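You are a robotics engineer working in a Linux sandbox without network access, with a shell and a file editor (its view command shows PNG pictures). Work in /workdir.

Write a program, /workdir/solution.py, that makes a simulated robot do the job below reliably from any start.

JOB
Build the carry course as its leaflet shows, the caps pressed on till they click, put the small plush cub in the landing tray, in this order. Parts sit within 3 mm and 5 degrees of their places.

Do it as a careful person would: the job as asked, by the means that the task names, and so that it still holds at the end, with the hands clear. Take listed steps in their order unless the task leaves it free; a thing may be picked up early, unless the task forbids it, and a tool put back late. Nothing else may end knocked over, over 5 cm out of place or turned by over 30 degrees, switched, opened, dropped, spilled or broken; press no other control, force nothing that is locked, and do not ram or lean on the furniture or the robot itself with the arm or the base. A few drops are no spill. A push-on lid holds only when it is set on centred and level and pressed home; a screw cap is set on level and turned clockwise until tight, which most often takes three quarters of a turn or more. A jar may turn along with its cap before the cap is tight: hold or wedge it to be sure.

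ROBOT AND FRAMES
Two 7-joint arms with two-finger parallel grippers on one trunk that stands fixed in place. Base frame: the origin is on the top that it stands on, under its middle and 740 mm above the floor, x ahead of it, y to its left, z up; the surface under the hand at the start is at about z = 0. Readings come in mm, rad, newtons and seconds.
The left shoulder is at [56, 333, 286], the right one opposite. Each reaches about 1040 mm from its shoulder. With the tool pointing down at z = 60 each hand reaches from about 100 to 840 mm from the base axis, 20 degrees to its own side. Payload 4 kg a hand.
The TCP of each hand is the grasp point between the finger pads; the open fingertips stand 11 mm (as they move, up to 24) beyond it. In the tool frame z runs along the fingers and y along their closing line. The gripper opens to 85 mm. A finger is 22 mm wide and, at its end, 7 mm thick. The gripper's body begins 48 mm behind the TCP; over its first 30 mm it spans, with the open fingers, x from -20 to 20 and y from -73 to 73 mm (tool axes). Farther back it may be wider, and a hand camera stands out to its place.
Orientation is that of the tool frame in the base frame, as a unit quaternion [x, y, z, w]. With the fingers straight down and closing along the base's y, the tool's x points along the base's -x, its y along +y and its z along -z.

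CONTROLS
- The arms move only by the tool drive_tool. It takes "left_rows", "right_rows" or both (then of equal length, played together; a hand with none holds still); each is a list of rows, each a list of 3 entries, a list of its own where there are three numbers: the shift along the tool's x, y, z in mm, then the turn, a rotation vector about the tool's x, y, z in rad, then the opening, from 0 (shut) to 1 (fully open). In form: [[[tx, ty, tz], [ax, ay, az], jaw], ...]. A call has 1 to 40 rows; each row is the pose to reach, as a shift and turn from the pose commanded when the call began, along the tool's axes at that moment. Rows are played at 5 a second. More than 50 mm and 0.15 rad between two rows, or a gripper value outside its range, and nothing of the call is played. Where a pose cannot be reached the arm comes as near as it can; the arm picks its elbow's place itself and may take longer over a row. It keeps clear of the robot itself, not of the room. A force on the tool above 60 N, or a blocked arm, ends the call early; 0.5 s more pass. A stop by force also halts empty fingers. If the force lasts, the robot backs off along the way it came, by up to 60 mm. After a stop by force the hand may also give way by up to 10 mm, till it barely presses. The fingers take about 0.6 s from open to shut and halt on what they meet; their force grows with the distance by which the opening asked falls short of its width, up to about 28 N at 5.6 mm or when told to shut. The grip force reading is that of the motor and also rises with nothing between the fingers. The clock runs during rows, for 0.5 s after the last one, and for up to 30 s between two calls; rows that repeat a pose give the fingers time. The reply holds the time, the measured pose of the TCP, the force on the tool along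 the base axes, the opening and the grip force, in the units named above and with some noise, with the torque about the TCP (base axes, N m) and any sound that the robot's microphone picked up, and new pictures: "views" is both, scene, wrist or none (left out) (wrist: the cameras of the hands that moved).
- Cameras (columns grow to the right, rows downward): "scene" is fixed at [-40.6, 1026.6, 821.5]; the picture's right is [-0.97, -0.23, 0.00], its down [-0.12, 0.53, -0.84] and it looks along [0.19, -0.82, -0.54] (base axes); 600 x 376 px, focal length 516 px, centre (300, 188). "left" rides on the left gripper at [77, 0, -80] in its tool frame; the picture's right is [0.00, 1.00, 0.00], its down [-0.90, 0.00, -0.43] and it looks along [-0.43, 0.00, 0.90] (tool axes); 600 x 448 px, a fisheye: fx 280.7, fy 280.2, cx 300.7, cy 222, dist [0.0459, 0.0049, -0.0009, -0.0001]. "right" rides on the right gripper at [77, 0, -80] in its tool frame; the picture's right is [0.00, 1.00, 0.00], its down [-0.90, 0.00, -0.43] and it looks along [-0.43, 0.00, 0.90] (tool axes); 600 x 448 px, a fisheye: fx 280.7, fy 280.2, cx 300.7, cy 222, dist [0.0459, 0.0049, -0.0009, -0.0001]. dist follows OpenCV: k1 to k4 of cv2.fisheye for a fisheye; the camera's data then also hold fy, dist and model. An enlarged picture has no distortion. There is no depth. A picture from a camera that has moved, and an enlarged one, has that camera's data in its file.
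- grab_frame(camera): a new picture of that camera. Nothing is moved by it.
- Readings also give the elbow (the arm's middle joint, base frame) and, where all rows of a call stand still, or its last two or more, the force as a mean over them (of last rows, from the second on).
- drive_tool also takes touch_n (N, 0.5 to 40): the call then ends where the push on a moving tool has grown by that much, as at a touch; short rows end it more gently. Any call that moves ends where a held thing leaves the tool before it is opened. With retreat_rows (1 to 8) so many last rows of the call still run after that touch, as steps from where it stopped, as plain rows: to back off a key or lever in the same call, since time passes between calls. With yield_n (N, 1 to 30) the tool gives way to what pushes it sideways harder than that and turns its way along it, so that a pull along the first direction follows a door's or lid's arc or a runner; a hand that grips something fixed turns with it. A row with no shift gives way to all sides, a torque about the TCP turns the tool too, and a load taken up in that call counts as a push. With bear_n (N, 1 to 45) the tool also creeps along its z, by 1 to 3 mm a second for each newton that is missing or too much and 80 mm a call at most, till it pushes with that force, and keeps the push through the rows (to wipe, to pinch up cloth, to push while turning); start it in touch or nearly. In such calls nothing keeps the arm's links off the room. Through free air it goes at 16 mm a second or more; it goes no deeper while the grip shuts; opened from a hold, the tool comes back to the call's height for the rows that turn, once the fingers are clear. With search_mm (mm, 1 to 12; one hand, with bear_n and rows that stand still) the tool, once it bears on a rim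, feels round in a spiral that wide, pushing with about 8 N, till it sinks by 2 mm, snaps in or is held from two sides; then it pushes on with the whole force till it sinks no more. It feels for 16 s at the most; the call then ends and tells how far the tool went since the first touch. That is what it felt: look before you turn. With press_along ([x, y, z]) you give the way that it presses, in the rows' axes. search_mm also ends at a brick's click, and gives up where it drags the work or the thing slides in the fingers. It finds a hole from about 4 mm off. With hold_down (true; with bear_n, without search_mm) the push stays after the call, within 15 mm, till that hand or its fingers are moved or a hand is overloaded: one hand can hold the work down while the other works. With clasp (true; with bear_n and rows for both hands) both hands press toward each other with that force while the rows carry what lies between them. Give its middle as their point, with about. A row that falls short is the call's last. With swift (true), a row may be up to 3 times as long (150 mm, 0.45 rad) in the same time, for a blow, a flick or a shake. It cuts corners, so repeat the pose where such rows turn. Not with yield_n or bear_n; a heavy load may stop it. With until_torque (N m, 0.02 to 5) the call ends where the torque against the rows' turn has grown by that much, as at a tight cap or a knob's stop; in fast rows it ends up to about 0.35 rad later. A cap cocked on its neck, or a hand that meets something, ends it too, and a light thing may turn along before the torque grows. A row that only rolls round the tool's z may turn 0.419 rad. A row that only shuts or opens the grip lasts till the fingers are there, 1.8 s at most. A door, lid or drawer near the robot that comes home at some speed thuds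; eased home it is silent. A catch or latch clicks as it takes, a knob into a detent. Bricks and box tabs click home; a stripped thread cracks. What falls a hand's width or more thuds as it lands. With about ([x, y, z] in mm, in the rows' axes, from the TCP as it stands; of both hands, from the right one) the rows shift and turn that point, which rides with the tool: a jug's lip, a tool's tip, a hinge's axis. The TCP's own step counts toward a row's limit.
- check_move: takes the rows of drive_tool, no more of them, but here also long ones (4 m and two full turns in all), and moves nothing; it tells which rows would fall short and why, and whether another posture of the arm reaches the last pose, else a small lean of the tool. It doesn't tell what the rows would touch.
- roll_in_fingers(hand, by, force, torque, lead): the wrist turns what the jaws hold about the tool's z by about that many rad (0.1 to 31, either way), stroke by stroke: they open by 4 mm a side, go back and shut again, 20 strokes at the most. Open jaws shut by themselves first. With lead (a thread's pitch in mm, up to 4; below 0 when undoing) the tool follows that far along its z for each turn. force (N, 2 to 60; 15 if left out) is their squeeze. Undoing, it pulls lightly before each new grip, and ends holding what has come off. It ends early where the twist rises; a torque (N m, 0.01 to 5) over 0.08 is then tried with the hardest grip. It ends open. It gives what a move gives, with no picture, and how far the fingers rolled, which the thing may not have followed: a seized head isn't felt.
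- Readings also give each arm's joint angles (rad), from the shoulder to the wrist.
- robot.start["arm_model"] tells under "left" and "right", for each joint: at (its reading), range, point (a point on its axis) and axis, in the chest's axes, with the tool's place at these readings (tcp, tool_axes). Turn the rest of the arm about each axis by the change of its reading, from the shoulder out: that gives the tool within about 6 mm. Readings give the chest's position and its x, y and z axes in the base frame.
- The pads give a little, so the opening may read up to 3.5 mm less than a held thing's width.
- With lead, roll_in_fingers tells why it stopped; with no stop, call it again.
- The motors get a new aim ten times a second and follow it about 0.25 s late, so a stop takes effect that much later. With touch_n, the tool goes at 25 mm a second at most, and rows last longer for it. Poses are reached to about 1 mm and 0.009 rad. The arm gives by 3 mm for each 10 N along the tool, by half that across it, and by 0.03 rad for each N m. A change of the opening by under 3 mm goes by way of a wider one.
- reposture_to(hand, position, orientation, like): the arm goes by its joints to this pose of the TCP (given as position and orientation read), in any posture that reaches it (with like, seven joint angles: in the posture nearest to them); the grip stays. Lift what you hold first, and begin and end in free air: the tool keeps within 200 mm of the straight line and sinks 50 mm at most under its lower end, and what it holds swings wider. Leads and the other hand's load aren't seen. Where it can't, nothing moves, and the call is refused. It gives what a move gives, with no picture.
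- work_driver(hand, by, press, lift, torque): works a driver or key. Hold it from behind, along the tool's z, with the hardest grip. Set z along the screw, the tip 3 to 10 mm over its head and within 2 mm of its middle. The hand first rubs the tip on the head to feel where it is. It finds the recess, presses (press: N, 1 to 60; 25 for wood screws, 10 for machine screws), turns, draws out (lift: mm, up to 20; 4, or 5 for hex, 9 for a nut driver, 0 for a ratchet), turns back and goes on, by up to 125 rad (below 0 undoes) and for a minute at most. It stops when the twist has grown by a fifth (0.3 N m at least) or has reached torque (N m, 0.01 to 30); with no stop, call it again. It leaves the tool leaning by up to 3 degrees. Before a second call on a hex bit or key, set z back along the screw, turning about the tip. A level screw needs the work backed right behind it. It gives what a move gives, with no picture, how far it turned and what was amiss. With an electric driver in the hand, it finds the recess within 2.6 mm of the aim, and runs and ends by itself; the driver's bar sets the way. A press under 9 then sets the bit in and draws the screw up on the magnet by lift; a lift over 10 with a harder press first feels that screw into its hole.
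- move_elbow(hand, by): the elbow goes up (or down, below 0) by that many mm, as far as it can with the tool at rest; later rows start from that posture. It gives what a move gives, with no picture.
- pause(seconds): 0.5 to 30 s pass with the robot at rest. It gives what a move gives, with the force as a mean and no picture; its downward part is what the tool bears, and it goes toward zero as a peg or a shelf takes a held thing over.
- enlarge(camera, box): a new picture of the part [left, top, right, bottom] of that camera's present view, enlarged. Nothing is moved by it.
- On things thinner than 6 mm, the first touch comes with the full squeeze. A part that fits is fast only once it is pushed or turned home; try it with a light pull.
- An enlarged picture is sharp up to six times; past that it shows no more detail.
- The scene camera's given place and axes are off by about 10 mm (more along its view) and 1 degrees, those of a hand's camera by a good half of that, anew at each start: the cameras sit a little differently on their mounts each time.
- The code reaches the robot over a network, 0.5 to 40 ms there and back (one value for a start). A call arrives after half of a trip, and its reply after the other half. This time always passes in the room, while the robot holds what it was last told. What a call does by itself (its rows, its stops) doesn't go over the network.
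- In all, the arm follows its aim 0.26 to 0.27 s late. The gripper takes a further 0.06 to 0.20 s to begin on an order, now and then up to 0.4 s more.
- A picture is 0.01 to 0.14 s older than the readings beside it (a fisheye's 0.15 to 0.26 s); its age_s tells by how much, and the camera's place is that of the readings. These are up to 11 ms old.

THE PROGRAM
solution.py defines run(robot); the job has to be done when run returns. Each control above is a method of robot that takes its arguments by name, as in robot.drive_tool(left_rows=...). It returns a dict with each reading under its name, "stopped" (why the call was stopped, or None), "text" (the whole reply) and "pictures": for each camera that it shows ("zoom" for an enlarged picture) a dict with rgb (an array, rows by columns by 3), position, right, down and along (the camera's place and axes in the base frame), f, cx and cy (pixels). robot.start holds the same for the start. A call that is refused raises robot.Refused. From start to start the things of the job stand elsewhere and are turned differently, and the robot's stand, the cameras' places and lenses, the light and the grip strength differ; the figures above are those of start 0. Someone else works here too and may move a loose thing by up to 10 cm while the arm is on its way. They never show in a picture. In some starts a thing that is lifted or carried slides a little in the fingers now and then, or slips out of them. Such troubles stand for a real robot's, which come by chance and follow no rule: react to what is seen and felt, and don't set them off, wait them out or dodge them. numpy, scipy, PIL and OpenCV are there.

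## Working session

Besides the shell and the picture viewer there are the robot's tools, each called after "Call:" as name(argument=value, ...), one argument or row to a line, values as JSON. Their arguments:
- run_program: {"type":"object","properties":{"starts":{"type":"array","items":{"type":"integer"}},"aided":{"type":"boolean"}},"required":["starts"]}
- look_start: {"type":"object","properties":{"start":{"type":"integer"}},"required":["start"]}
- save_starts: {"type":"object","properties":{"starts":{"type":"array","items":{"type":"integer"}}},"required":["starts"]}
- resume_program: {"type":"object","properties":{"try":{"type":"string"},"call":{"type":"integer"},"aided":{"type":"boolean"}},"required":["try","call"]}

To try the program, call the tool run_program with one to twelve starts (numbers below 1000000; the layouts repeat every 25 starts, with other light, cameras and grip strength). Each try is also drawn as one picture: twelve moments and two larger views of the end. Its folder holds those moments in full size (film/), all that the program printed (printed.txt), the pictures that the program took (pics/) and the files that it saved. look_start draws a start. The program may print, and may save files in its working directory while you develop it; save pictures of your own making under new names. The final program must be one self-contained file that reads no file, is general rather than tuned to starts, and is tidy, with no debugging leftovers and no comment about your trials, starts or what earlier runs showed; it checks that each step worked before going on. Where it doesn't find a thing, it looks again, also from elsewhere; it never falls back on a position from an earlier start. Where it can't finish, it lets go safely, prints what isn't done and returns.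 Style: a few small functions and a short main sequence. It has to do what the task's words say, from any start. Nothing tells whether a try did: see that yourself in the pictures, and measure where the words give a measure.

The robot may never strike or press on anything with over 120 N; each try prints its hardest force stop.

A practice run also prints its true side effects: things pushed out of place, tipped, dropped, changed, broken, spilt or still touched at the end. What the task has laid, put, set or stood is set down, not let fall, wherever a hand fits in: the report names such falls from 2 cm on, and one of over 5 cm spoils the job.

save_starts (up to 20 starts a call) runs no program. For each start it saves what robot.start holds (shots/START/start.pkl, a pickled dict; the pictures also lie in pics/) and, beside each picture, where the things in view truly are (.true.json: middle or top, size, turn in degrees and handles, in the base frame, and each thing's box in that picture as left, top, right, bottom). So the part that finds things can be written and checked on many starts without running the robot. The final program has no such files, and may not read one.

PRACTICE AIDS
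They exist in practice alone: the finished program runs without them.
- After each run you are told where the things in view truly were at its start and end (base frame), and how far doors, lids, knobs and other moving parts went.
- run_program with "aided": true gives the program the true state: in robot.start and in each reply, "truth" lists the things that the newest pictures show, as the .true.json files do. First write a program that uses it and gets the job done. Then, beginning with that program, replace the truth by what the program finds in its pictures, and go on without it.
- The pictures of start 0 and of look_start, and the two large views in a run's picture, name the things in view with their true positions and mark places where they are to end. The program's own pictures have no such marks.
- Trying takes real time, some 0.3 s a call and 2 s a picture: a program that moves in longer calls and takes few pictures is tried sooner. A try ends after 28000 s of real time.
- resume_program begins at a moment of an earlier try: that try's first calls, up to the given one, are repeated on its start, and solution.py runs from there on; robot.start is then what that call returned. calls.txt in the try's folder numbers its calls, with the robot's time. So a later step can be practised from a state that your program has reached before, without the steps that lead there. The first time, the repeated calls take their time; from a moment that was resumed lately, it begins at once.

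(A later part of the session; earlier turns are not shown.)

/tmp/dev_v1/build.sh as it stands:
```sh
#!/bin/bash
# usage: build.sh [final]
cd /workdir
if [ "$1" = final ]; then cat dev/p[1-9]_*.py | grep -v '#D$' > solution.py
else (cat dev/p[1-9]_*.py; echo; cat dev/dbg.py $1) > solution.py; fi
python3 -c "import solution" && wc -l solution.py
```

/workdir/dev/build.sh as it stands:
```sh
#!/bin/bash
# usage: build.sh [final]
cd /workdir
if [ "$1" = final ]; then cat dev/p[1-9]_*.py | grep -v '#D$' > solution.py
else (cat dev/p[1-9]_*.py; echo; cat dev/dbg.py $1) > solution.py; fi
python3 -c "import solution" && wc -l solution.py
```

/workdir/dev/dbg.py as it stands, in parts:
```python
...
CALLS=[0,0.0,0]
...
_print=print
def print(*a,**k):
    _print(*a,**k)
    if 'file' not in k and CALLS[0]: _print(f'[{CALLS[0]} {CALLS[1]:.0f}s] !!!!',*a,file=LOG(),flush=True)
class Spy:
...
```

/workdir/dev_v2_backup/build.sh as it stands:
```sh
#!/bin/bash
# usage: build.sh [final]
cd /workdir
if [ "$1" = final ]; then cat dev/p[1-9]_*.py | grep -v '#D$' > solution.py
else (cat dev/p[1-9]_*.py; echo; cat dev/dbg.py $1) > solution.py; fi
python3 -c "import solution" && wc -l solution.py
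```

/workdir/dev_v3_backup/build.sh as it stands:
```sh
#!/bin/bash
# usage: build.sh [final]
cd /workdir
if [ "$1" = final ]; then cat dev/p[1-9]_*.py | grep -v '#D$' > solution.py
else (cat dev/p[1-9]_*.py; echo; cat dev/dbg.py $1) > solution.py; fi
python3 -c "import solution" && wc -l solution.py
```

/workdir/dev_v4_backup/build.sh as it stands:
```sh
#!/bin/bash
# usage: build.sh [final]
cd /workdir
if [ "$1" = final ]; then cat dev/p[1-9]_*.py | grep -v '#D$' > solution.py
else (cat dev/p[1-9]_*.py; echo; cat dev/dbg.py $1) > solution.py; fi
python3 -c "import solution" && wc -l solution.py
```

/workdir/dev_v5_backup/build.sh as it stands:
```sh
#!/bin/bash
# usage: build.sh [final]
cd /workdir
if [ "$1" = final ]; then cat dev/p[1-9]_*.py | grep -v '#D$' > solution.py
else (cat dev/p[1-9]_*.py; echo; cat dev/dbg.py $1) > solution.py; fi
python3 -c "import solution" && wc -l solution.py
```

```bash
cd /workdir && awk '$1>=325' runs/039_start500/calls.txt | awk '{printf "%s:%s:%s%s  ", $1,$2,substr($4,1,5),($5?"*"$5$6$7:"")} END{print ""}'; ls runs/039_start500/pics | grep png | tail -32 | tr '\n' ' '; ls runs/039_start500/film; cat dev/t22.py; cat dev/dbg.py
```

```text
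325:438.8:grab_  326:441.9:drive  327:441.9:enlar  328:443.1:drive  329:443.1:enlar  330:444.3:drive  331:444.3:enlar  332:445.5:drive  333:446.6:drive  334:446.6:enlar  335:448.5:drive  336:449.0:check  337:450.3:drive  338:450.3:check  339:453.4:drive  340:454.2:drive  341:455.3:drive  342:455.3:enlar  343:456.7:drive  344:459.6:drive  345:460.8:drive  346:460.8:enlar  347:462.0:drive  348:464.1:drive  349:464.1:check  350:466.3:drive  351:467.0:drive  352:468.1:drive  353:468.2:enlar  354:470.1:drive  355:472.1:drive  356:473.0:drive  357:476.2:drive  358:477.4:drive  359:479.1:drive  360:480.2:drive  361:480.3:enlar  362:480.4:check  363:482.1:drive  364:483.5:drive  365:487.5:repos  366:488.2:drive  367:492.1:repos  368:493.2:drive  369:493.2:grab_  370:497.5:drive  371:498.6:drive  372:498.6:grab_  373:499.9:drive  374:501.1:check  375:501.8:drive  376:501.8:check  377:505.2:drive  378:505.9:drive  379:507.0:drive  380:507.1:grab_  381:509.1:drive  382:513.2:drive  383:514.6:drive  384:515.3:drive  385:517.5:drive  386:518.2:drive  387:523.7:drive  388:526.3:drive  389:526.3:check  390:527.8:drive  391:533.4:drive  392:542.6:repos  393:543.3:drive  394:547.1:repos  395:548.3:drive  396:548.3:grab_  397:552.3:drive  398:556.2:repos  399:556.9:drive  400:560.8:repos  401:561.9:drive  402:561.9:grab_  403:565.1:drive  404:566.3:drive  405:566.3:grab_  406:567.6:drive  407:568.5:check  408:569.2:drive  409:569.2:check  410:572.0:drive  411:572.7:drive  412:573.8:drive  413:573.9:grab_  414:578.7:drive  415:581.7:drive  416:582.6:drive  417:584.0:drive  418:585.0:drive  419:585.8:drive  420:586.5:drive  421:587.3:drive  422:589.8:drive  423:589.8:check  424:591.4:drive  425:592.4:drive  426:599.0:repos  427:600.1:drive  428:600.1:grab_  429:603.4:drive  430:604.6:drive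  431:604.6:grab_  432:606.1:drive  433:610.9:drive  434:614.7:repos  435:615.5:drive  436:619.3:repos  437:620.6:drive  438:620.7:check  439:624.8:drive  440:626.5:drive  441:627.3:drive  442:629.4:drive  443:630.4:drive  444:631.3:drive  445:633.6:drive  446:637.8:drive  447:640.3:drive  448:642.1:drive  449:642.1:check  450:644.6:drive  451:646.7:drive  452:651.9:repos  453:652.7:drive  454:656.5:repos  455:657.6:drive  456:657.7:grab_  457:660.8:drive  458:661.9:drive  459:661.9:grab_  460:663.3:drive  461:664.9:drive  462:668.7:repos  463:669.5:drive  464:673.3:repos  465:673.4:check  466:674.1:drive  467:674.1:check  468:677.6:drive  469:678.3:drive  470:679.5:drive  471:679.5:grab_  472:681.5:drive  473:685.7:drive  474:687.4:drive  475:689.5:drive  476:689.6:check  477:693.7:drive  478:695.5:drive  479:696.6:drive  480:699.1:drive  481:700.3:drive  482:702.4:drive  483:703.8:drive  484:703.8:grab_  485:704.4:check  486:706.0:drive  487:707.1:drive  488:710.4:repos  
311_right.png 314_zoom.png 316_zoom.png 318_zoom.png 324_left.png 331_right.png 333_zoom.png 336_zoom.png 347_zoom.png 352_zoom.png 366_right.png 368_zoom.png 370_zoom.png 372_zoom.png 375_zoom.png 383_zoom.png 388_zoom.png 395_zoom.png 403_zoom.png 412_left.png 415_left.png 423_left.png 441_right.png 447_left.png 450_left.png 459_left.png 474_left.png 478_left.png 504_left.png 507_left.png 520_right.png 533_right.png 00_0s.png
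01_32s.png
02_70s.png
03_93s.png
04_135s.png
05_167s.png
06_235s.png
07_298s.png
08_414s.png
09_513s.png
10_673s.png
11_710s.png
exec(open('dev/t5.py').read())
run=sys.argv[1]; ims=[];lab=[]
for c in map(int,sys.argv[2:]):
    n=picno(run,c); f=glob.glob(f'runs/{run}/pics/{n:03d}_*.png')[0]
    ims.append(f); lab.append(f'{c} '+f.split('/')[-1])
sheet(ims,'v/a.png',3,600,lab)
def show(T): return f'({T[0,3]:.1f},{T[1,3]:.1f},{T[2,3]:.1f} y{np.degrees(heading(T)):.1f} t{np.degrees(np.arccos(np.clip(abs(T[2,2]),0,1))):.1f})'
CALLS=[0,0.0,0]
def note(*a):
    print(f'[{CALLS[0]} {CALLS[1]:.0f}s]',*[show(x) if isinstance(x,np.ndarray) and x.shape==(4,4) else (np.round(np.array(x,float),2).tolist() if isinstance(x,(np.ndarray,float,np.floating)) else x) for x in a],file=LOG(),flush=True)
_LOG=[]
def LOG():
    import sys
    if not CALLS[0]: return sys.stdout
    if not _LOG: _LOG.append(open('log.txt','w'))
    return _LOG[0]
_print=print
def print(*a,**k):
    _print(*a,**k)
    if 'file' not in k and CALLS[0]: _print(f'[{CALLS[0]} {CALLS[1]:.0f}s] !!!!',*a,file=LOG(),flush=True)
class Spy:
    def __init__(s,r): s.r=r; s.start=r.start; s.Refused=r.Refused; s.old={}
    def __getattr__(s,name):
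        def call(**kw):
            CALLS[0]+=1
            r=getattr(s.r,name)(**kw)
            CALLS[1]=r.get('time',CALLS[1])
            h=kw.get('hand') or ('left' if 'left_rows' in kw else 'right')
            if (name=='drive_tool' and (r['stopped'] or len(kw)>1 or r.get('heard'))):
                note('  ',name[:5],h,{k:v for k,v in kw.items() if k in('touch_n','bear_n','search_mm')},r[h+'_position'],'F',r[h+'_force'],'gap',r[h+'_finger_gap'],(r['stopped'] or '')[11:80],r.get('heard',''))
            return r
        return call

import pickle as _pk
FITS=[];_PICS={}
_fit=fit; _best=best_fit
def _log(views,kind,**k):
    if all('dist' not in v.data for v in views) and CALLS[0]:
        for v in views:
            if not hasattr(v,'_p'): v._p={**v.data,'rgb':cv2.imencode('.jpg',v.data['rgb'],[1,95,cv2.IMWRITE_JPEG_SAMPLING_FACTOR,cv2.IMWRITE_JPEG_SAMPLING_FACTOR_444])[1],'blank':getattr(v,'_b',[])}
        FITS.append(dict(call=CALLS[0],kind=kind.name,pics=[v._p for v in views],gain=views[0].camera.gain,error=views[0].camera.error.copy(),**k))
        _pk.dump(FITS,open('fits.pkl','wb'))
def best_fit(views,kind,guesses,slack,pivot=None,reach=None):
    out=_best(views,kind,guesses,slack,pivot,reach)
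    _log(views,kind,guesses=guesses,guess=guesses[0],slack=slack,pivot=pivot,reach=reach,out=out)
    return out
_blank=View.blank
def _bl(s,c): s._b=getattr(s,'_b',[])+[c]; _blank(s,c)
View.blank=_bl
```

```bash
cd /workdir && python3 - <<'E'
from PIL import Image, ImageDraw
names=['423_left','447_left','459_left','474_left','504_left','520_right']
S=Image.new('RGB',(1800,896))
for i,n in enumerate(names):
    im=Image.open(f'runs/039_start500/pics/{n}.png').convert('RGB'); ImageDraw.Draw(im).text((5,5),n,fill='yellow')
    S.paste(im,(600*(i%3),448*(i//3)))
S.save('v/s500.png')
E
```

```text
(no output)
```

View /workdir/v/s500.png

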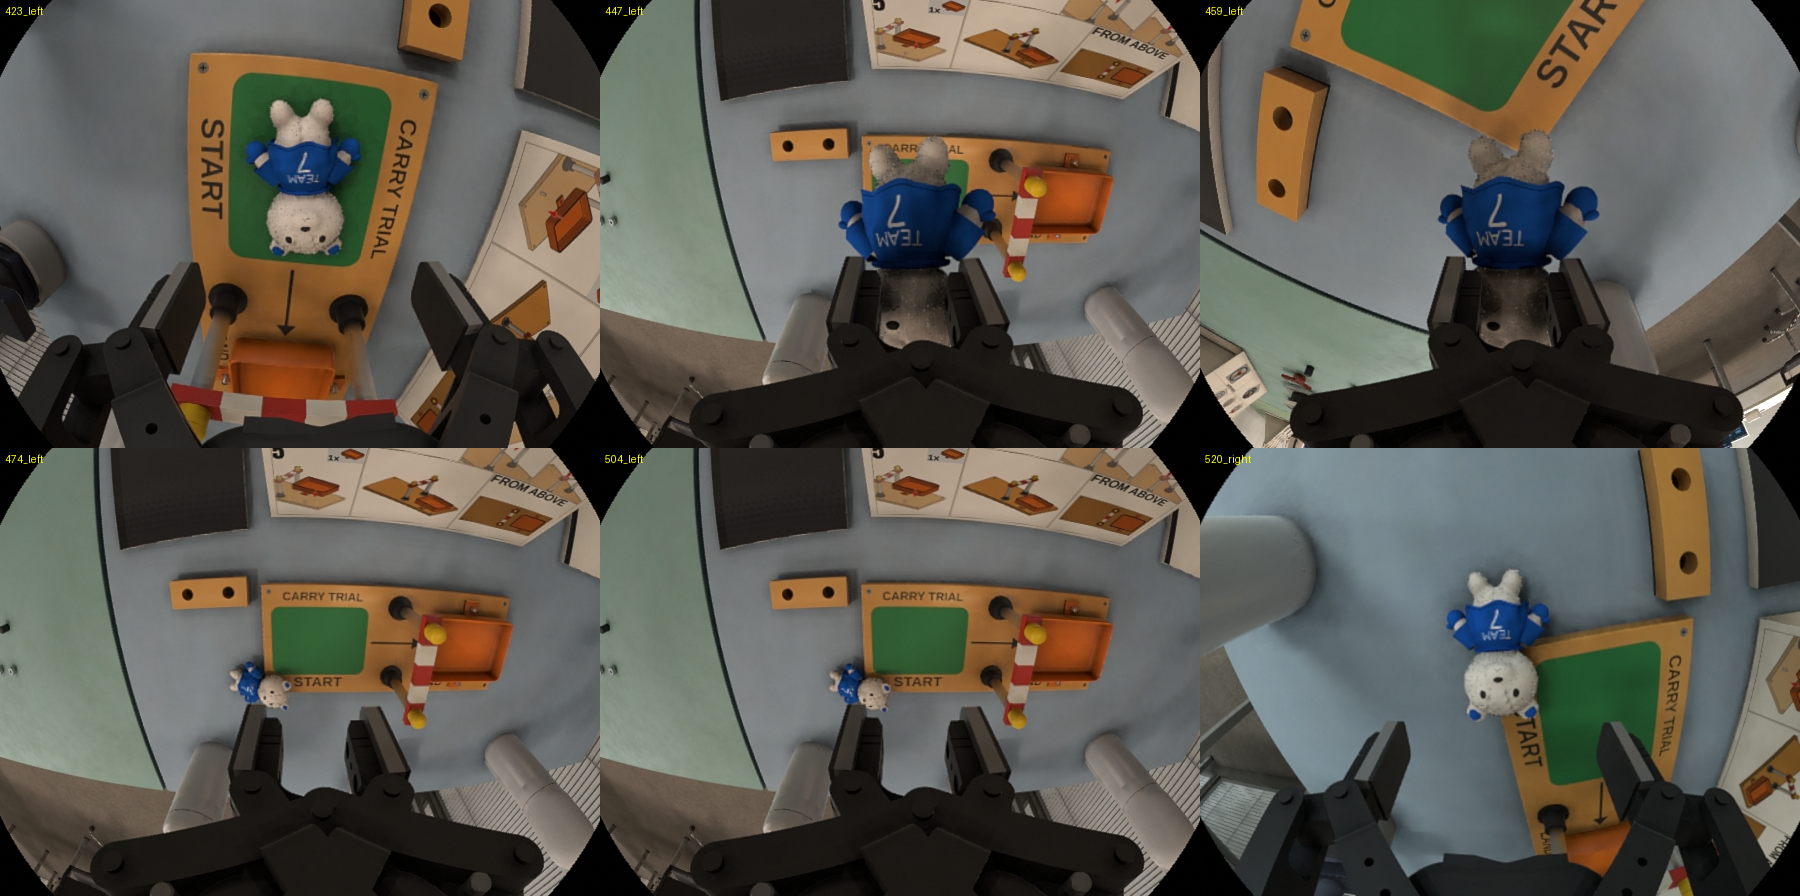

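```bash
cd /workdir && cat > dev/x20.py <<'E'

_ga=Spy.__getattr__
def _ga2(s,name):
    f=_ga(s,name)
    def call(**kw):
        r=f(**kw)
        if name in('drive_tool','reposture_to'):
            h=kw.get('hand') or ('left' if 'left_rows' in kw else 'right')
            rows=kw.get(h+'_rows')
            with open('full.txt','a') as o:
                _print(CALLS[0],r['time'],name[:5],h,len(rows) if rows else '',round(rows[-1][2]*85) if rows else '',kw.get('touch_n',''),r[h+'_position'],'F',r[h+'_force'],'gap',r[h+'_finger_gap'],'sq',r[h+'_grasp_force'],r['stopped'] or '',r.get('heard',''),file=o)
        return r
    return call
Spy.__getattr__=_ga2
E
dev/build.sh dev/x20.py
```

```text
1418 solution.py
```

Call:
run_program(
  starts=[500,522],
)

```text
start 500: the program ran to its end; ended at 942 s after 615 calls; force stops 0; side effects: none; picture: runs/040_start500/film.png
truly, at the start (base frame, mm): hurdle post middle [400.0, 322.0, 69.0], turned -90.0 degrees; hurdle post middle [400.0, 258.0, 69.0], turned -90.0 degrees; striped crossbar middle [83.0, 141.0, 6.0], turned -121.0 degrees; landing tray middle [283.0, -396.0, 17.0], turned -175.0 degrees; post cap middle [297.0, 323.0, 11.0], turned -62.0 degrees; post cap middle [449.0, 68.0, 11.0], turned 142.0 degrees; small plush cub middle [320.0, 122.0, 36.0]; landing tray top [283.0, -396.0, 4.0], turned -175.0 degrees; course leaflet middle [601.0, -17.0, 133.0], turned -91.0 degrees; black lab book middle [630.0, 340.0, 7.0], turned -87.0 degrees
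truly, at the end (base frame, mm): hurdle post middle [262.0, 0.0, 81.0], turned 19.0 degrees; hurdle post middle [378.0, 0.0, 81.0], turned -60.0 degrees; striped crossbar middle [320.0, 0.0, 127.0], turned 90.0 degrees; landing tray middle [320.0, -126.0, 33.0], turned 90.0 degrees; post cap middle [262.0, -1.0, 144.0], turned -62.0 degrees; post cap middle [378.0, 0.0, 144.0], turned -157.0 degrees; small plush cub middle [319.0, -124.0, 40.0]; landing tray top [320.0, -126.0, 20.0], turned -90.0 degrees
the post is not in the fingers; trying again
The course is built and the cub lies in the tray.

start 522: the program ran to its end; ended at 582 s after 414 calls; force stops 0; side effects: none; picture: runs/040_start522/film.png
truly, at the start (base frame, mm): hurdle post middle [400.0, 322.0, 69.0], turned -90.0 degrees; hurdle post middle [400.0, 258.0, 69.0], turned -90.0 degrees; striped crossbar middle [145.0, 329.0, 6.0], turned -173.0 degrees; landing tray middle [231.0, -361.0, 17.0], turned -37.0 degrees; post cap middle [457.0, 102.0, 11.0], turned -139.0 degrees; post cap middle [141.0, 102.0, 11.0], turned -153.0 degrees; small plush cub middle [320.0, 122.0, 36.0]; landing tray top [231.0, -361.0, 4.0], turned -37.0 degrees; course leaflet middle [619.0, -33.0, 133.0], turned -84.0 degrees; black lab book middle [630.0, 340.0, 7.0], turned -87.0 degrees
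truly, at the end (base frame, mm): hurdle post middle [262.0, -1.0, 81.0], turned -120.0 degrees; hurdle post middle [378.0, -1.0, 81.0], turned -61.0 degrees; striped crossbar middle [320.0, -1.0, 127.0], turned -90.0 degrees; landing tray middle [320.0, -126.0, 33.0], turned -90.0 degrees; post cap middle [378.0, -1.0, 144.0], turned -138.0 degrees; post cap middle [262.0, -1.0, 144.0], turned -64.0 degrees; small plush cub middle [321.0, -120.0, 40.0]; landing tray top [320.0, -126.0, 20.0], turned -90.0 degrees
the crossbar does not go into its place; trying again
The course is built and the cub lies in the tray.
```

```bash
cd /workdir && tail -22 runs/040_start500/full.txt | cut -c1-200; cat > solution.py <<'E'
def show(tag, r):
    print(tag, r['time'], r['left_position'], 'F', r['left_force'], 'gap', r['left_finger_gap'], 'sq', r['left_grasp_force'], r.get('stopped'), r.get('heard', ''))
def run(robot):
    show('start', robot.start)
    print(robot.start['text'][:900])
    robot.grab_frame(camera='left')
    robot.enlarge(camera='scene', box=[200, 170, 340, 290])
E
```

```text
587 895.1 drive left 3 85  [318.2, 227.2, 348.6] F [-0.4, 0.1, 0.3] gap 85.2 sq 0.1  
589 897.0 drive left 3 85  [397.6, 150.3, 349.4] F [-0.1, 0.2, 0.2] gap 85.2 sq 0.1  
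591 899.5 drive left 1 85  [398.1, 149.4, 348.4] F [-0.2, -0.5, 0.1] gap 85.2 sq 0.1  
593 902.9 drive left 14 85  [322.3, 114.5, 141.3] F [0.1, 0.3, 0.2] gap 85.2 sq 0.2  
594 903.6 drive left 1 85 8 [322.3, 114.6, 141.8] F [0.0, -0.3, -0.6] gap 85.2 sq 0.1  
595 904.7 drive left 3 85  [322.3, 114.6, 141.8] F [0.5, -0.9, 0.8] gap 85.2 sq 0.0  
597 906.7 drive left 4 85 6 [326.0, 114.5, 125.8] F [0.2, 0.4, -0.7] gap 85.2 sq 0.2  
598 910.8 drive left 18 85 4 [327.4, 114.9, 55.6] F [-0.1, 0.8, 0.1] gap 85.2 sq 0.0  
599 912.7 drive left 1 10  [327.2, 114.9, 56.1] F [0.5, 0.1, 1.3] gap 12.4 sq 10.2  
600 914.9 drive left 8 10  [323.9, 115.8, 116.0] F [-0.7, -0.6, -0.7] gap 12.4 sq 9.5  
602 919.0 drive left 18 10  [339.1, -4.6, 256.5] F [0.2, -0.7, 0.3] gap 12.4 sq 9.4  
603 922.6 drive left 15 10  [319.4, -114.3, 152.2] F [0.1, 0.0, 0.2] gap 12.4 sq 9.6  
604 924.5 drive left 1 10 8 [319.4, -114.7, 115.8] F [-0.8, 0.2, -0.9] gap 12.4 sq 9.2  
605 925.6 drive left 3 10 6 [319.6, -113.0, 105.5] F [-0.8, 0.1, -0.6] gap 12.4 sq 8.8  
606 926.6 drive left 2 10  [320.8, -113.4, 105.3] F [-0.1, 0.5, -0.2] gap 12.4 sq 8.7  
607 929.1 drive left 10 10 7 [319.8, -113.5, 59.5] F [-0.3, -0.1, 2.3] gap 12.4 sq 9.0  
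608 930.9 drive left 1 64  [319.6, -113.3, 58.2] F [0.0, -0.1, 0.1] gap 64.4 sq 0.1  
609 933.0 drive left 8 64  [319.1, -114.3, 141.9] F [0.0, -0.7, 0.1] gap 64.4 sq 0.1  
610 934.1 drive left 3 64  [319.0, -114.4, 141.8] F [1.4, 0.3, 0.6] gap 64.4 sq 0.0  
613 936.6 drive left 6 64  [321.5, -113.8, 354.9] F [-0.5, 0.8, 0.2] gap 64.4 sq 0.1  
614 937.5 drive left 1 85  [321.4, -113.9, 353.8] F [1.1, 0.3, 0.3] gap 85.4 sq 0.0  
615 942.1 repos left    [290.0, 480.1, 350.2] F [0.3, -0.3, 1.2] gap 85.4 sq 0.0  
```

Call:
resume_program(
  try="039_start500",
  call=385,
)

```text
start 500: the program ran to its end; ended at 518 s after 2 calls; force stops 1, the hardest at 60 N; side effects: plush cub is still touched; picture: runs/041_start500/film.png
truly, at the start (base frame, mm): hurdle post middle [400.0, 322.0, 69.0], turned -90.0 degrees; hurdle post middle [400.0, 258.0, 69.0], turned -90.0 degrees; striped crossbar middle [83.0, 141.0, 6.0], turned -121.0 degrees; landing tray middle [283.0, -396.0, 17.0], turned -175.0 degrees; post cap middle [297.0, 323.0, 11.0], turned -62.0 degrees; post cap middle [449.0, 68.0, 11.0], turned 142.0 degrees; small plush cub middle [320.0, 122.0, 36.0]; landing tray top [283.0, -396.0, 4.0], turned -175.0 degrees; course leaflet middle [601.0, -17.0, 133.0], turned -91.0 degrees; black lab book middle [630.0, 340.0, 7.0], turned -87.0 degrees
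truly, at the end (base frame, mm): hurdle post middle [262.0, 0.0, 81.0], turned -90.0 degrees; hurdle post middle [378.0, 0.0, 81.0], turned -60.0 degrees; striped crossbar middle [320.0, 0.0, 127.0], turned 90.0 degrees; landing tray middle [320.0, -126.0, 33.0], turned 90.0 degrees; post cap middle [262.0, 0.0, 144.0], turned -63.0 degrees; post cap middle [378.0, 0.0, 144.0], turned -157.0 degrees; small plush cub middle [318.0, 115.0, 89.0]; landing tray top [320.0, -126.0, 20.0], turned -90.0 degrees; course leaflet middle [601.0, -17.0, 133.0], turned -91.0 degrees; black lab book middle [630.0, 340.0, 7.0], turned -87.0 degrees
start 517.5 [317.0, 114.9, 114.3] F [0.2, 0.5, 0.3] gap 0.0 sq 0.0 None 
time: 517.5
left_position: [317.0, 114.9, 114.3]
left_orientation: [0.668, 0.744, -0.001, 0.002]
left_force: [0.2, 0.5, 0.3]
left_ft_torque: [0.02, -0.02, 0.0]
left_finger_gap: 0.0
left_grasp_force: 0.0
left_joint angles: [0.824, 0.363, 0.168, 2.157, -0.105, 0.625, -2.258]
left_elbow: [165.5, 222.8, 679.0]
right_position: [290.2, -480.1, 350.3]
right_orientation: [1.0, 0.0, -0.001, -0.002]
right_force: [-0.2, -0.2, -0.1]
right_ft_torque: [-0.01, -0.01, 0.03]
right_finger_gap: 84.8
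right_grasp_force: 0.0
right_joint angles: [-0.635, -0.084, -0.045, 1.798, -0.005, 1.429, 0.59]
right_elbow: [29.2, -312.9, 706.5]
left joints allow a turn about the tool's z of: [6.283, -1.92]
chest position: [0.0, -0.0, 286.1]
chest axes: [[1.0, 0.0, 0.0], [0.0, 1.0, 0.0], [0.0, 0.0, 1.0]]
stops so far: 1, the hardest at 60 N
```

```bash
cd /workdir && ls runs/041_start500/pics | tail -4; cat > solution.py <<'E'
def show(tag, r):
    print(tag, r['time'], r['left_position'], 'F', r['left_force'], 'gap', r['left_finger_gap'], 'sq', r['left_grasp_force'], r.get('stopped'), r.get('heard', ''), r.get('stops so far'))
def run(robot):
    show('start', robot.start)
    show('shut', robot.drive_tool(left_rows=[[[0, 0, 0], [0, 0, 0], 10 / 85]]))
    robot.grab_frame(camera='left')
    show('shut', robot.drive_tool(left_rows=[[[0, 0, 0], [0, 0, 0], 10 / 85]]))
    show('open', robot.drive_tool(left_rows=[[[0, 0, 0], [0, 0, 0], 1]]))
    robot.grab_frame(camera='left')
E
```

```text
431_left.json
431_left.png
432_zoom.json
432_zoom.png
```

Call:
resume_program(
  try="039_start500",
  call=382,
)

```text
start 500: the program ran to its end; ended at 517 s after 5 calls; force stops 0; side effects: none; picture: runs/042_start500/film.png
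truly, at the start (base frame, mm): hurdle post middle [400.0, 322.0, 69.0], turned -90.0 degrees; hurdle post middle [400.0, 258.0, 69.0], turned -90.0 degrees; striped crossbar middle [83.0, 141.0, 6.0], turned -121.0 degrees; landing tray middle [283.0, -396.0, 17.0], turned -175.0 degrees; post cap middle [297.0, 323.0, 11.0], turned -62.0 degrees; post cap middle [449.0, 68.0, 11.0], turned 142.0 degrees; small plush cub middle [320.0, 122.0, 36.0]; landing tray top [283.0, -396.0, 4.0], turned -175.0 degrees; course leaflet middle [601.0, -17.0, 133.0], turned -91.0 degrees; black lab book middle [630.0, 340.0, 7.0], turned -87.0 degrees
truly, at the end (base frame, mm): hurdle post middle [262.0, 0.0, 81.0], turned -90.0 degrees; hurdle post middle [378.0, 0.0, 81.0], turned -60.0 degrees; striped crossbar middle [320.0, 0.0, 127.0], turned 90.0 degrees; landing tray middle [320.0, -126.0, 33.0], turned 90.0 degrees; post cap middle [262.0, 0.0, 144.0], turned -63.0 degrees; post cap middle [378.0, 0.0, 144.0], turned -157.0 degrees; small plush cub middle [316.0, 123.0, 36.0]; landing tray top [320.0, -126.0, 20.0], turned -90.0 degrees; course leaflet middle [601.0, -17.0, 133.0], turned -91.0 degrees; black lab book middle [630.0, 340.0, 7.0], turned -87.0 degrees
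start 513.2 [316.1, 114.0, 54.3] F [0.2, 0.5, 0.5] gap 85.2 sq 0.1 None  None
shut 515.1 [316.4, 114.4, 55.4] F [0.6, 1.2, 1.2] gap 13.0 sq 9.0 None  None
shut 515.9 [316.4, 114.4, 55.4] F [0.8, -0.5, 2.3] gap 13.0 sq 9.7 None  None
open 517.2 [316.3, 113.9, 54.8] F [-0.8, 0.1, -0.1] gap 84.5 sq 0.1 None  None
```

```bash
cd /workdir && python3 - <<'E'
from PIL import Image, ImageDraw
import glob
fs=['runs/041_start500/pics/431_left.png','runs/041_start500/pics/432_zoom.png']+sorted(glob.glob('runs/042_start500/pics/*left.png'))[-2:-1]
S=Image.new('RGB',(1800,448))
for i,n in enumerate(fs):
    im=Image.open(n).convert('RGB'); im.thumbnail((600,448)); ImageDraw.Draw(im).text((5,5),n,fill='yellow')
    S.paste(im,(600*i,0))
S.save('v/s500b.png')
E
cat > solution.py <<'E'
def show(tag, r):
    print(tag, r['time'], r['left_position'], 'F', r['left_force'], 'gap', r['left_finger_gap'], 'sq', r['left_grasp_force'], r.get('stopped'), r.get('heard', ''))
def run(robot):
    show('start', robot.start)
    print(robot.start['text'][-500:])
    robot.grab_frame(camera='left')
    show('open', robot.drive_tool(left_rows=[[[0, 0, 0], [0, 0, 0], 1]]))
    robot.grab_frame(camera='left')
    show('up', robot.drive_tool(left_rows=[[[0, 0, -z], [0, 0, 0], 1] for z in (10, 20, 30, 40, 50, 60, 70, 80)]))
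    robot.grab_frame(camera='left')
    show('down', robot.drive_tool(left_rows=[[[0, 0, z], [0, 0, 0], 1] for z in range(4, 81, 4)], touch_n=4))
    show('shut', robot.drive_tool(left_rows=[[[0, 0, 0], [0, 0, 0], 0]]))
    show('open', robot.drive_tool(left_rows=[[[0, 0, 0], [0, 0, 0], 1]]))
    robot.grab_frame(camera='left')
E
```

```text
(no output)
```

View /workdir/v/s500b.png

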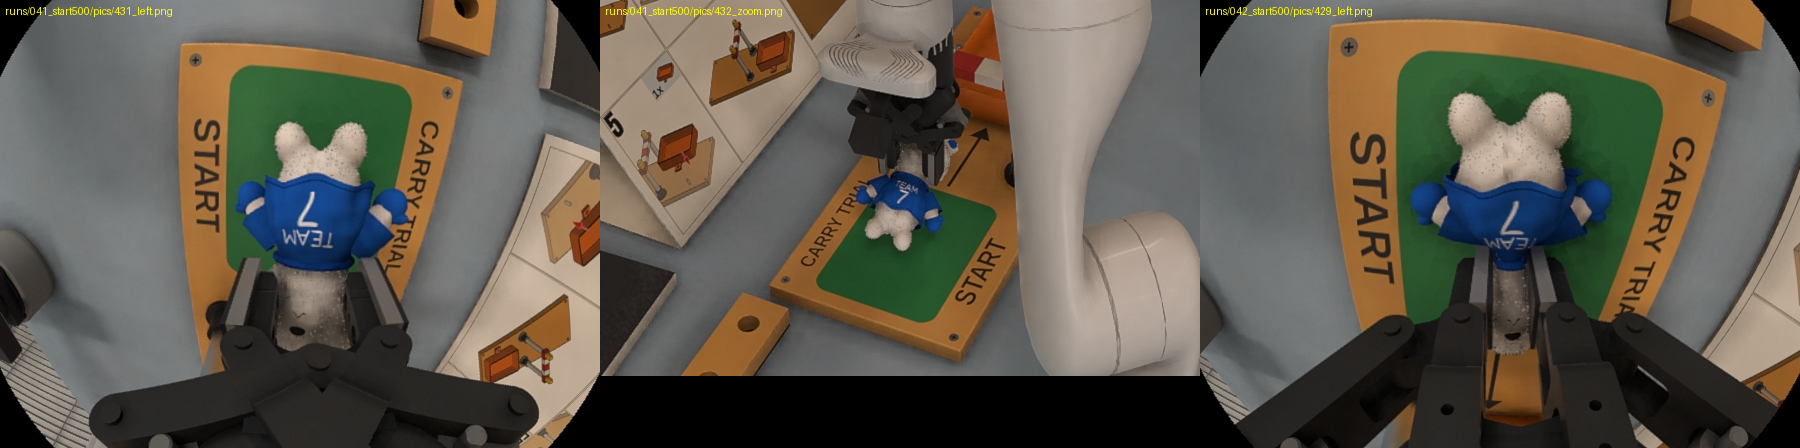

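Call:
resume_program(
  try="039_start500",
  call=383,
)

```text
start 500: the program ran to its end; ended at 538 s after 9 calls; force stops 1, the hardest at 60 N; side effects: plush cub is still touched; picture: runs/043_start500/film.png
truly, at the start (base frame, mm): hurdle post middle [400.0, 322.0, 69.0], turned -90.0 degrees; hurdle post middle [400.0, 258.0, 69.0], turned -90.0 degrees; striped crossbar middle [83.0, 141.0, 6.0], turned -121.0 degrees; landing tray middle [283.0, -396.0, 17.0], turned -175.0 degrees; post cap middle [297.0, 323.0, 11.0], turned -62.0 degrees; post cap middle [449.0, 68.0, 11.0], turned 142.0 degrees; small plush cub middle [320.0, 122.0, 36.0]; landing tray top [283.0, -396.0, 4.0], turned -175.0 degrees; course leaflet middle [601.0, -17.0, 133.0], turned -91.0 degrees; black lab book middle [630.0, 340.0, 7.0], turned -87.0 degrees
truly, at the end (base frame, mm): hurdle post middle [262.0, 0.0, 81.0], turned -90.0 degrees; hurdle post middle [378.0, 0.0, 81.0], turned -60.0 degrees; striped crossbar middle [320.0, 0.0, 127.0], turned 90.0 degrees; landing tray middle [320.0, -126.0, 33.0], turned 90.0 degrees; post cap middle [262.0, 0.0, 144.0], turned -63.0 degrees; post cap middle [378.0, 0.0, 144.0], turned -157.0 degrees; small plush cub middle [318.0, 119.0, 35.0]; landing tray top [320.0, -126.0, 20.0], turned -90.0 degrees; course leaflet middle [601.0, -17.0, 133.0], turned -91.0 degrees; black lab book middle [630.0, 340.0, 7.0], turned -87.0 degrees
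start 514.6 [316.8, 114.2, 54.9] F [0.2, 0.5, 0.5] gap 0.0 sq 0.0 stopped in row 1 (left hand): the force on the tool passed its limit at 60 N (the readings are from after the stop); the commanded pose is now the measured one 
_gap: 84.7
right_grasp_force: 0.1
right_joint angles: [-0.635, -0.084, -0.045, 1.798, -0.005, 1.429, 0.59]
right_elbow: [26.4, -312.2, 706.6]
left joints allow a turn about the tool's z of: [6.283, -1.92]
chest position: [0.0, -0.0, 286.1]
chest axes: [[1.0, 0.0, 0.0], [0.0, 1.0, 0.0], [0.0, 0.0, 1.0]]
stops so far: 1, the hardest at 60 N
stopped in row 1 (left hand): the force on the tool passed its limit at 60 N (the readings are from after the stop); the commanded pose is now the measured one
open 520.2 [316.6, 114.4, 54.7] F [-0.4, 0.3, 0.5] gap 0.0 sq 0.1 None 
up 522.3 [316.4, 115.1, 135.0] F [-1.1, -0.5, -0.9] gap 0.0 sq 0.2 None 
down 526.9 [316.6, 116.0, 54.3] F [-0.9, 0.3, 0.6] gap 0.0 sq 0.0 None 
shut 532.4 [316.7, 115.8, 54.3] F [-0.5, 0.1, 0.8] gap 0.0 sq 0.0 None 
open 538.0 [316.8, 115.6, 54.4] F [-0.2, 0.0, 0.3] gap 0.0 sq 0.1 None
```

```bash
cd /workdir && grep -l "passed its limit" runs/*/log.txt | wc -l; ls runs/*/log.txt | wc -l; grep "passed its limit" runs/*/log.txt | cut -c1-190 | tail; cat > solution.py <<'E'
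import numpy as np, time
def run(robot):
    rng = np.random.default_rng(1)
    at = np.zeros(3)
    out = []
    for g in (50, 40, 32, 26, 22, 18, 14, 10):
        r = robot.drive_tool(left_rows=[[[0, 0, 0], [0, 0, 0], g / 85]])
        out.append((g, r['left_finger_gap'], r['left_grasp_force']))
    print(out)
    for i in range(30):
        robot.drive_tool(left_rows=[[[0, 0, 0], [0, 0, 0], 1]])
        to = rng.uniform(-3, 3, 3)
        robot.drive_tool(left_rows=[[(to - at).tolist(), [0, 0, 0], 1]])
        at = to
        r = robot.drive_tool(left_rows=[[[0, 0, 0], [0, 0, 0], 10 / 85]])
        print(i, r['left_finger_gap'], r['left_grasp_force'], round(float(np.linalg.norm(r['left_force'])), 1), r['stopped'] or '', end=' | ')
        if r['stopped']:
            break
    robot.drive_tool(left_rows=[[[0, 0, 0], [0, 0, 0], 1]])
E
```

```text
0
133
```

Call:
resume_program(
  try="039_start500",
  call=382,
)

```text
start 500: the program ran to its end; ended at 646 s after 99 calls; force stops 0; side effects: plush cub is still touched; picture: runs/044_start500/film.png
truly, at the start (base frame, mm): hurdle post middle [400.0, 322.0, 69.0], turned -90.0 degrees; hurdle post middle [400.0, 258.0, 69.0], turned -90.0 degrees; striped crossbar middle [83.0, 141.0, 6.0], turned -121.0 degrees; landing tray middle [283.0, -396.0, 17.0], turned -175.0 degrees; post cap middle [297.0, 323.0, 11.0], turned -62.0 degrees; post cap middle [449.0, 68.0, 11.0], turned 142.0 degrees; small plush cub middle [320.0, 122.0, 36.0]; landing tray top [283.0, -396.0, 4.0], turned -175.0 degrees; course leaflet middle [601.0, -17.0, 133.0], turned -91.0 degrees; black lab book middle [630.0, 340.0, 7.0], turned -87.0 degrees
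truly, at the end (base frame, mm): hurdle post middle [262.0, 0.0, 81.0], turned -90.0 degrees; hurdle post middle [378.0, 0.0, 81.0], turned -60.0 degrees; striped crossbar middle [320.0, 0.0, 127.0], turned 90.0 degrees; landing tray middle [320.0, -126.0, 33.0], turned 90.0 degrees; post cap middle [262.0, 0.0, 144.0], turned -63.0 degrees; post cap middle [378.0, 0.0, 144.0], turned -157.0 degrees; small plush cub middle [351.0, 140.0, 36.0]; landing tray top [320.0, -126.0, 20.0], turned -90.0 degrees; course leaflet middle [601.0, -17.0, 133.0], turned -91.0 degrees; black lab book middle [630.0, 340.0, 7.0], turned -87.0 degrees
[(50, 50.2, 0.1), (40, 40.6, 0.1), (32, 30.8, 1.4), (26, 26.7, 1.7), (22, 22.2, 3.2), (18, 18.7, 4.4), (14, 15.6, 6.2), (10, 13.1, 9.7)]
0 12.0 9.7 1.6  | 1 12.5 8.8 1.7  | 2 12.2 10.8 0.8  | 3 12.9 11.1 2.2  | 4 12.5 10.9 1.3  | 5 12.7 10.4 2.3  | 6 13.3 10.2 0.9  | 7 13.1 10.9 1.8  | 8 12.4 9.6 1.4  | 9 13.0 11.9 1.2  | 10 12.9 11.1 2.0  | 11 12.2 12.4 1.8  | 12 13.0 10.1 1.1  | 13 12.7 12.0 2.1  | 14 13.3 10.0 1.4  | 15 12.8 10.5 1.4  | 16 12.7 11.5 2.4  | 17 13.1 9.8 1.5  | 18 13.5 12.2 1.1  | 19 12.7 10.1 1.2  | 20 12.6 11.4 2.4  | 21 12.0 9.2 3.0  | 22 12.4 8.2 2.2  | 23 12.1 9.0 2.7  | 24 12.7 8.3 3.9  | 25 12.8 9.2 2.0  | 26 12.9 8.6 2.6  | 27 12.2 8.6 2.8  | 28 12.7 8.7 2.9  | 29 12.6 7.6 2.2  |
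```

```bash
cd /workdir && cat > solution.py <<'E'
def show(tag, r):
    print(tag, r['time'], r['left_position'], 'F', r['left_force'], 'gap', r['left_finger_gap'], 'sq', r['left_grasp_force'], (r.get('stopped') or '')[:70], r.get('heard', ''))
def run(robot):
    def go(tag, zs, jaw, **k):
        show(tag, robot.drive_tool(left_rows=[[[0, 0, z], [0, 0, 0], jaw] for z in zs], **k))
        robot.grab_frame(camera='left')
    go('open', [0], 1)
    go('shut', [0], 0)
    go('open', [0], 1)
    go('down', range(3, 55, 3), 1, touch_n=6)
    go('up', range(-10, -81, -10), 1)
    go('still', [0, 0], 1)
E
```

```text
(no output)
```

Call:
resume_program(
  try="039_start500",
  call=383,
)

```text
start 500: the program ran to its end; ended at 537 s after 12 calls; force stops 1, the hardest at 60 N; side effects: plush cub is still touched; picture: runs/045_start500/film.png
truly, at the start (base frame, mm): hurdle post middle [400.0, 322.0, 69.0], turned -90.0 degrees; hurdle post middle [400.0, 258.0, 69.0], turned -90.0 degrees; striped crossbar middle [83.0, 141.0, 6.0], turned -121.0 degrees; landing tray middle [283.0, -396.0, 17.0], turned -175.0 degrees; post cap middle [297.0, 323.0, 11.0], turned -62.0 degrees; post cap middle [449.0, 68.0, 11.0], turned 142.0 degrees; small plush cub middle [320.0, 122.0, 36.0]; landing tray top [283.0, -396.0, 4.0], turned -175.0 degrees; course leaflet middle [601.0, -17.0, 133.0], turned -91.0 degrees; black lab book middle [630.0, 340.0, 7.0], turned -87.0 degrees
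truly, at the end (base frame, mm): hurdle post middle [262.0, 0.0, 81.0], turned -90.0 degrees; hurdle post middle [378.0, 0.0, 81.0], turned -60.0 degrees; striped crossbar middle [320.0, 0.0, 127.0], turned 90.0 degrees; landing tray middle [320.0, -126.0, 33.0], turned 90.0 degrees; post cap middle [262.0, 0.0, 144.0], turned -63.0 degrees; post cap middle [378.0, 0.0, 144.0], turned -157.0 degrees; small plush cub middle [316.0, 116.0, 95.0]; landing tray top [320.0, -126.0, 20.0], turned -90.0 degrees; course leaflet middle [601.0, -17.0, 133.0], turned -91.0 degrees; black lab book middle [630.0, 340.0, 7.0], turned -87.0 degrees
open 520.1 [316.6, 114.4, 54.7] F [1.0, -0.1, 0.5] gap 0.0 sq 0.1  
shut 525.7 [316.6, 114.4, 54.7] F [-0.5, -0.3, 0.3] gap 0.0 sq 0.2  
open 531.3 [316.6, 114.4, 54.7] F [-0.3, 0.9, -0.2] gap 0.0 sq 0.0  
down 533.9 [317.3, 115.1, 32.2] F [1.1, 0.7, 3.4] gap 0.0 sq 0.1 stopped in row 11 (left hand): the force on the tool changed by as muc 
up 536.2 [315.6, 113.9, 111.2] F [-0.2, -0.4, -0.4] gap 0.0 sq 0.0  
still 537.1 [315.6, 114.1, 110.7] F [-0.3, -0.4, 0.0] gap 0.0 sq 0.0
```

```bash
cd /workdir && cat > dev/last6.py <<'E'
from PIL import Image, ImageDraw
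import glob,sys
fs=sorted(glob.glob(f'runs/{sys.argv[1]}/pics/*.png'))[-6:]
S=Image.new('RGB',(1500,748))
for i,n in enumerate(fs):
    im=Image.open(n).convert('RGB'); im.thumbnail((500,374)); ImageDraw.Draw(im).text((5,5),n[-14:],fill='yellow')
    S.paste(im,(500*(i%3),374*(i//3)))
S.save('v/last6.png')
E
python3 dev/last6.py 045_start500
```

```text
(no output)
```

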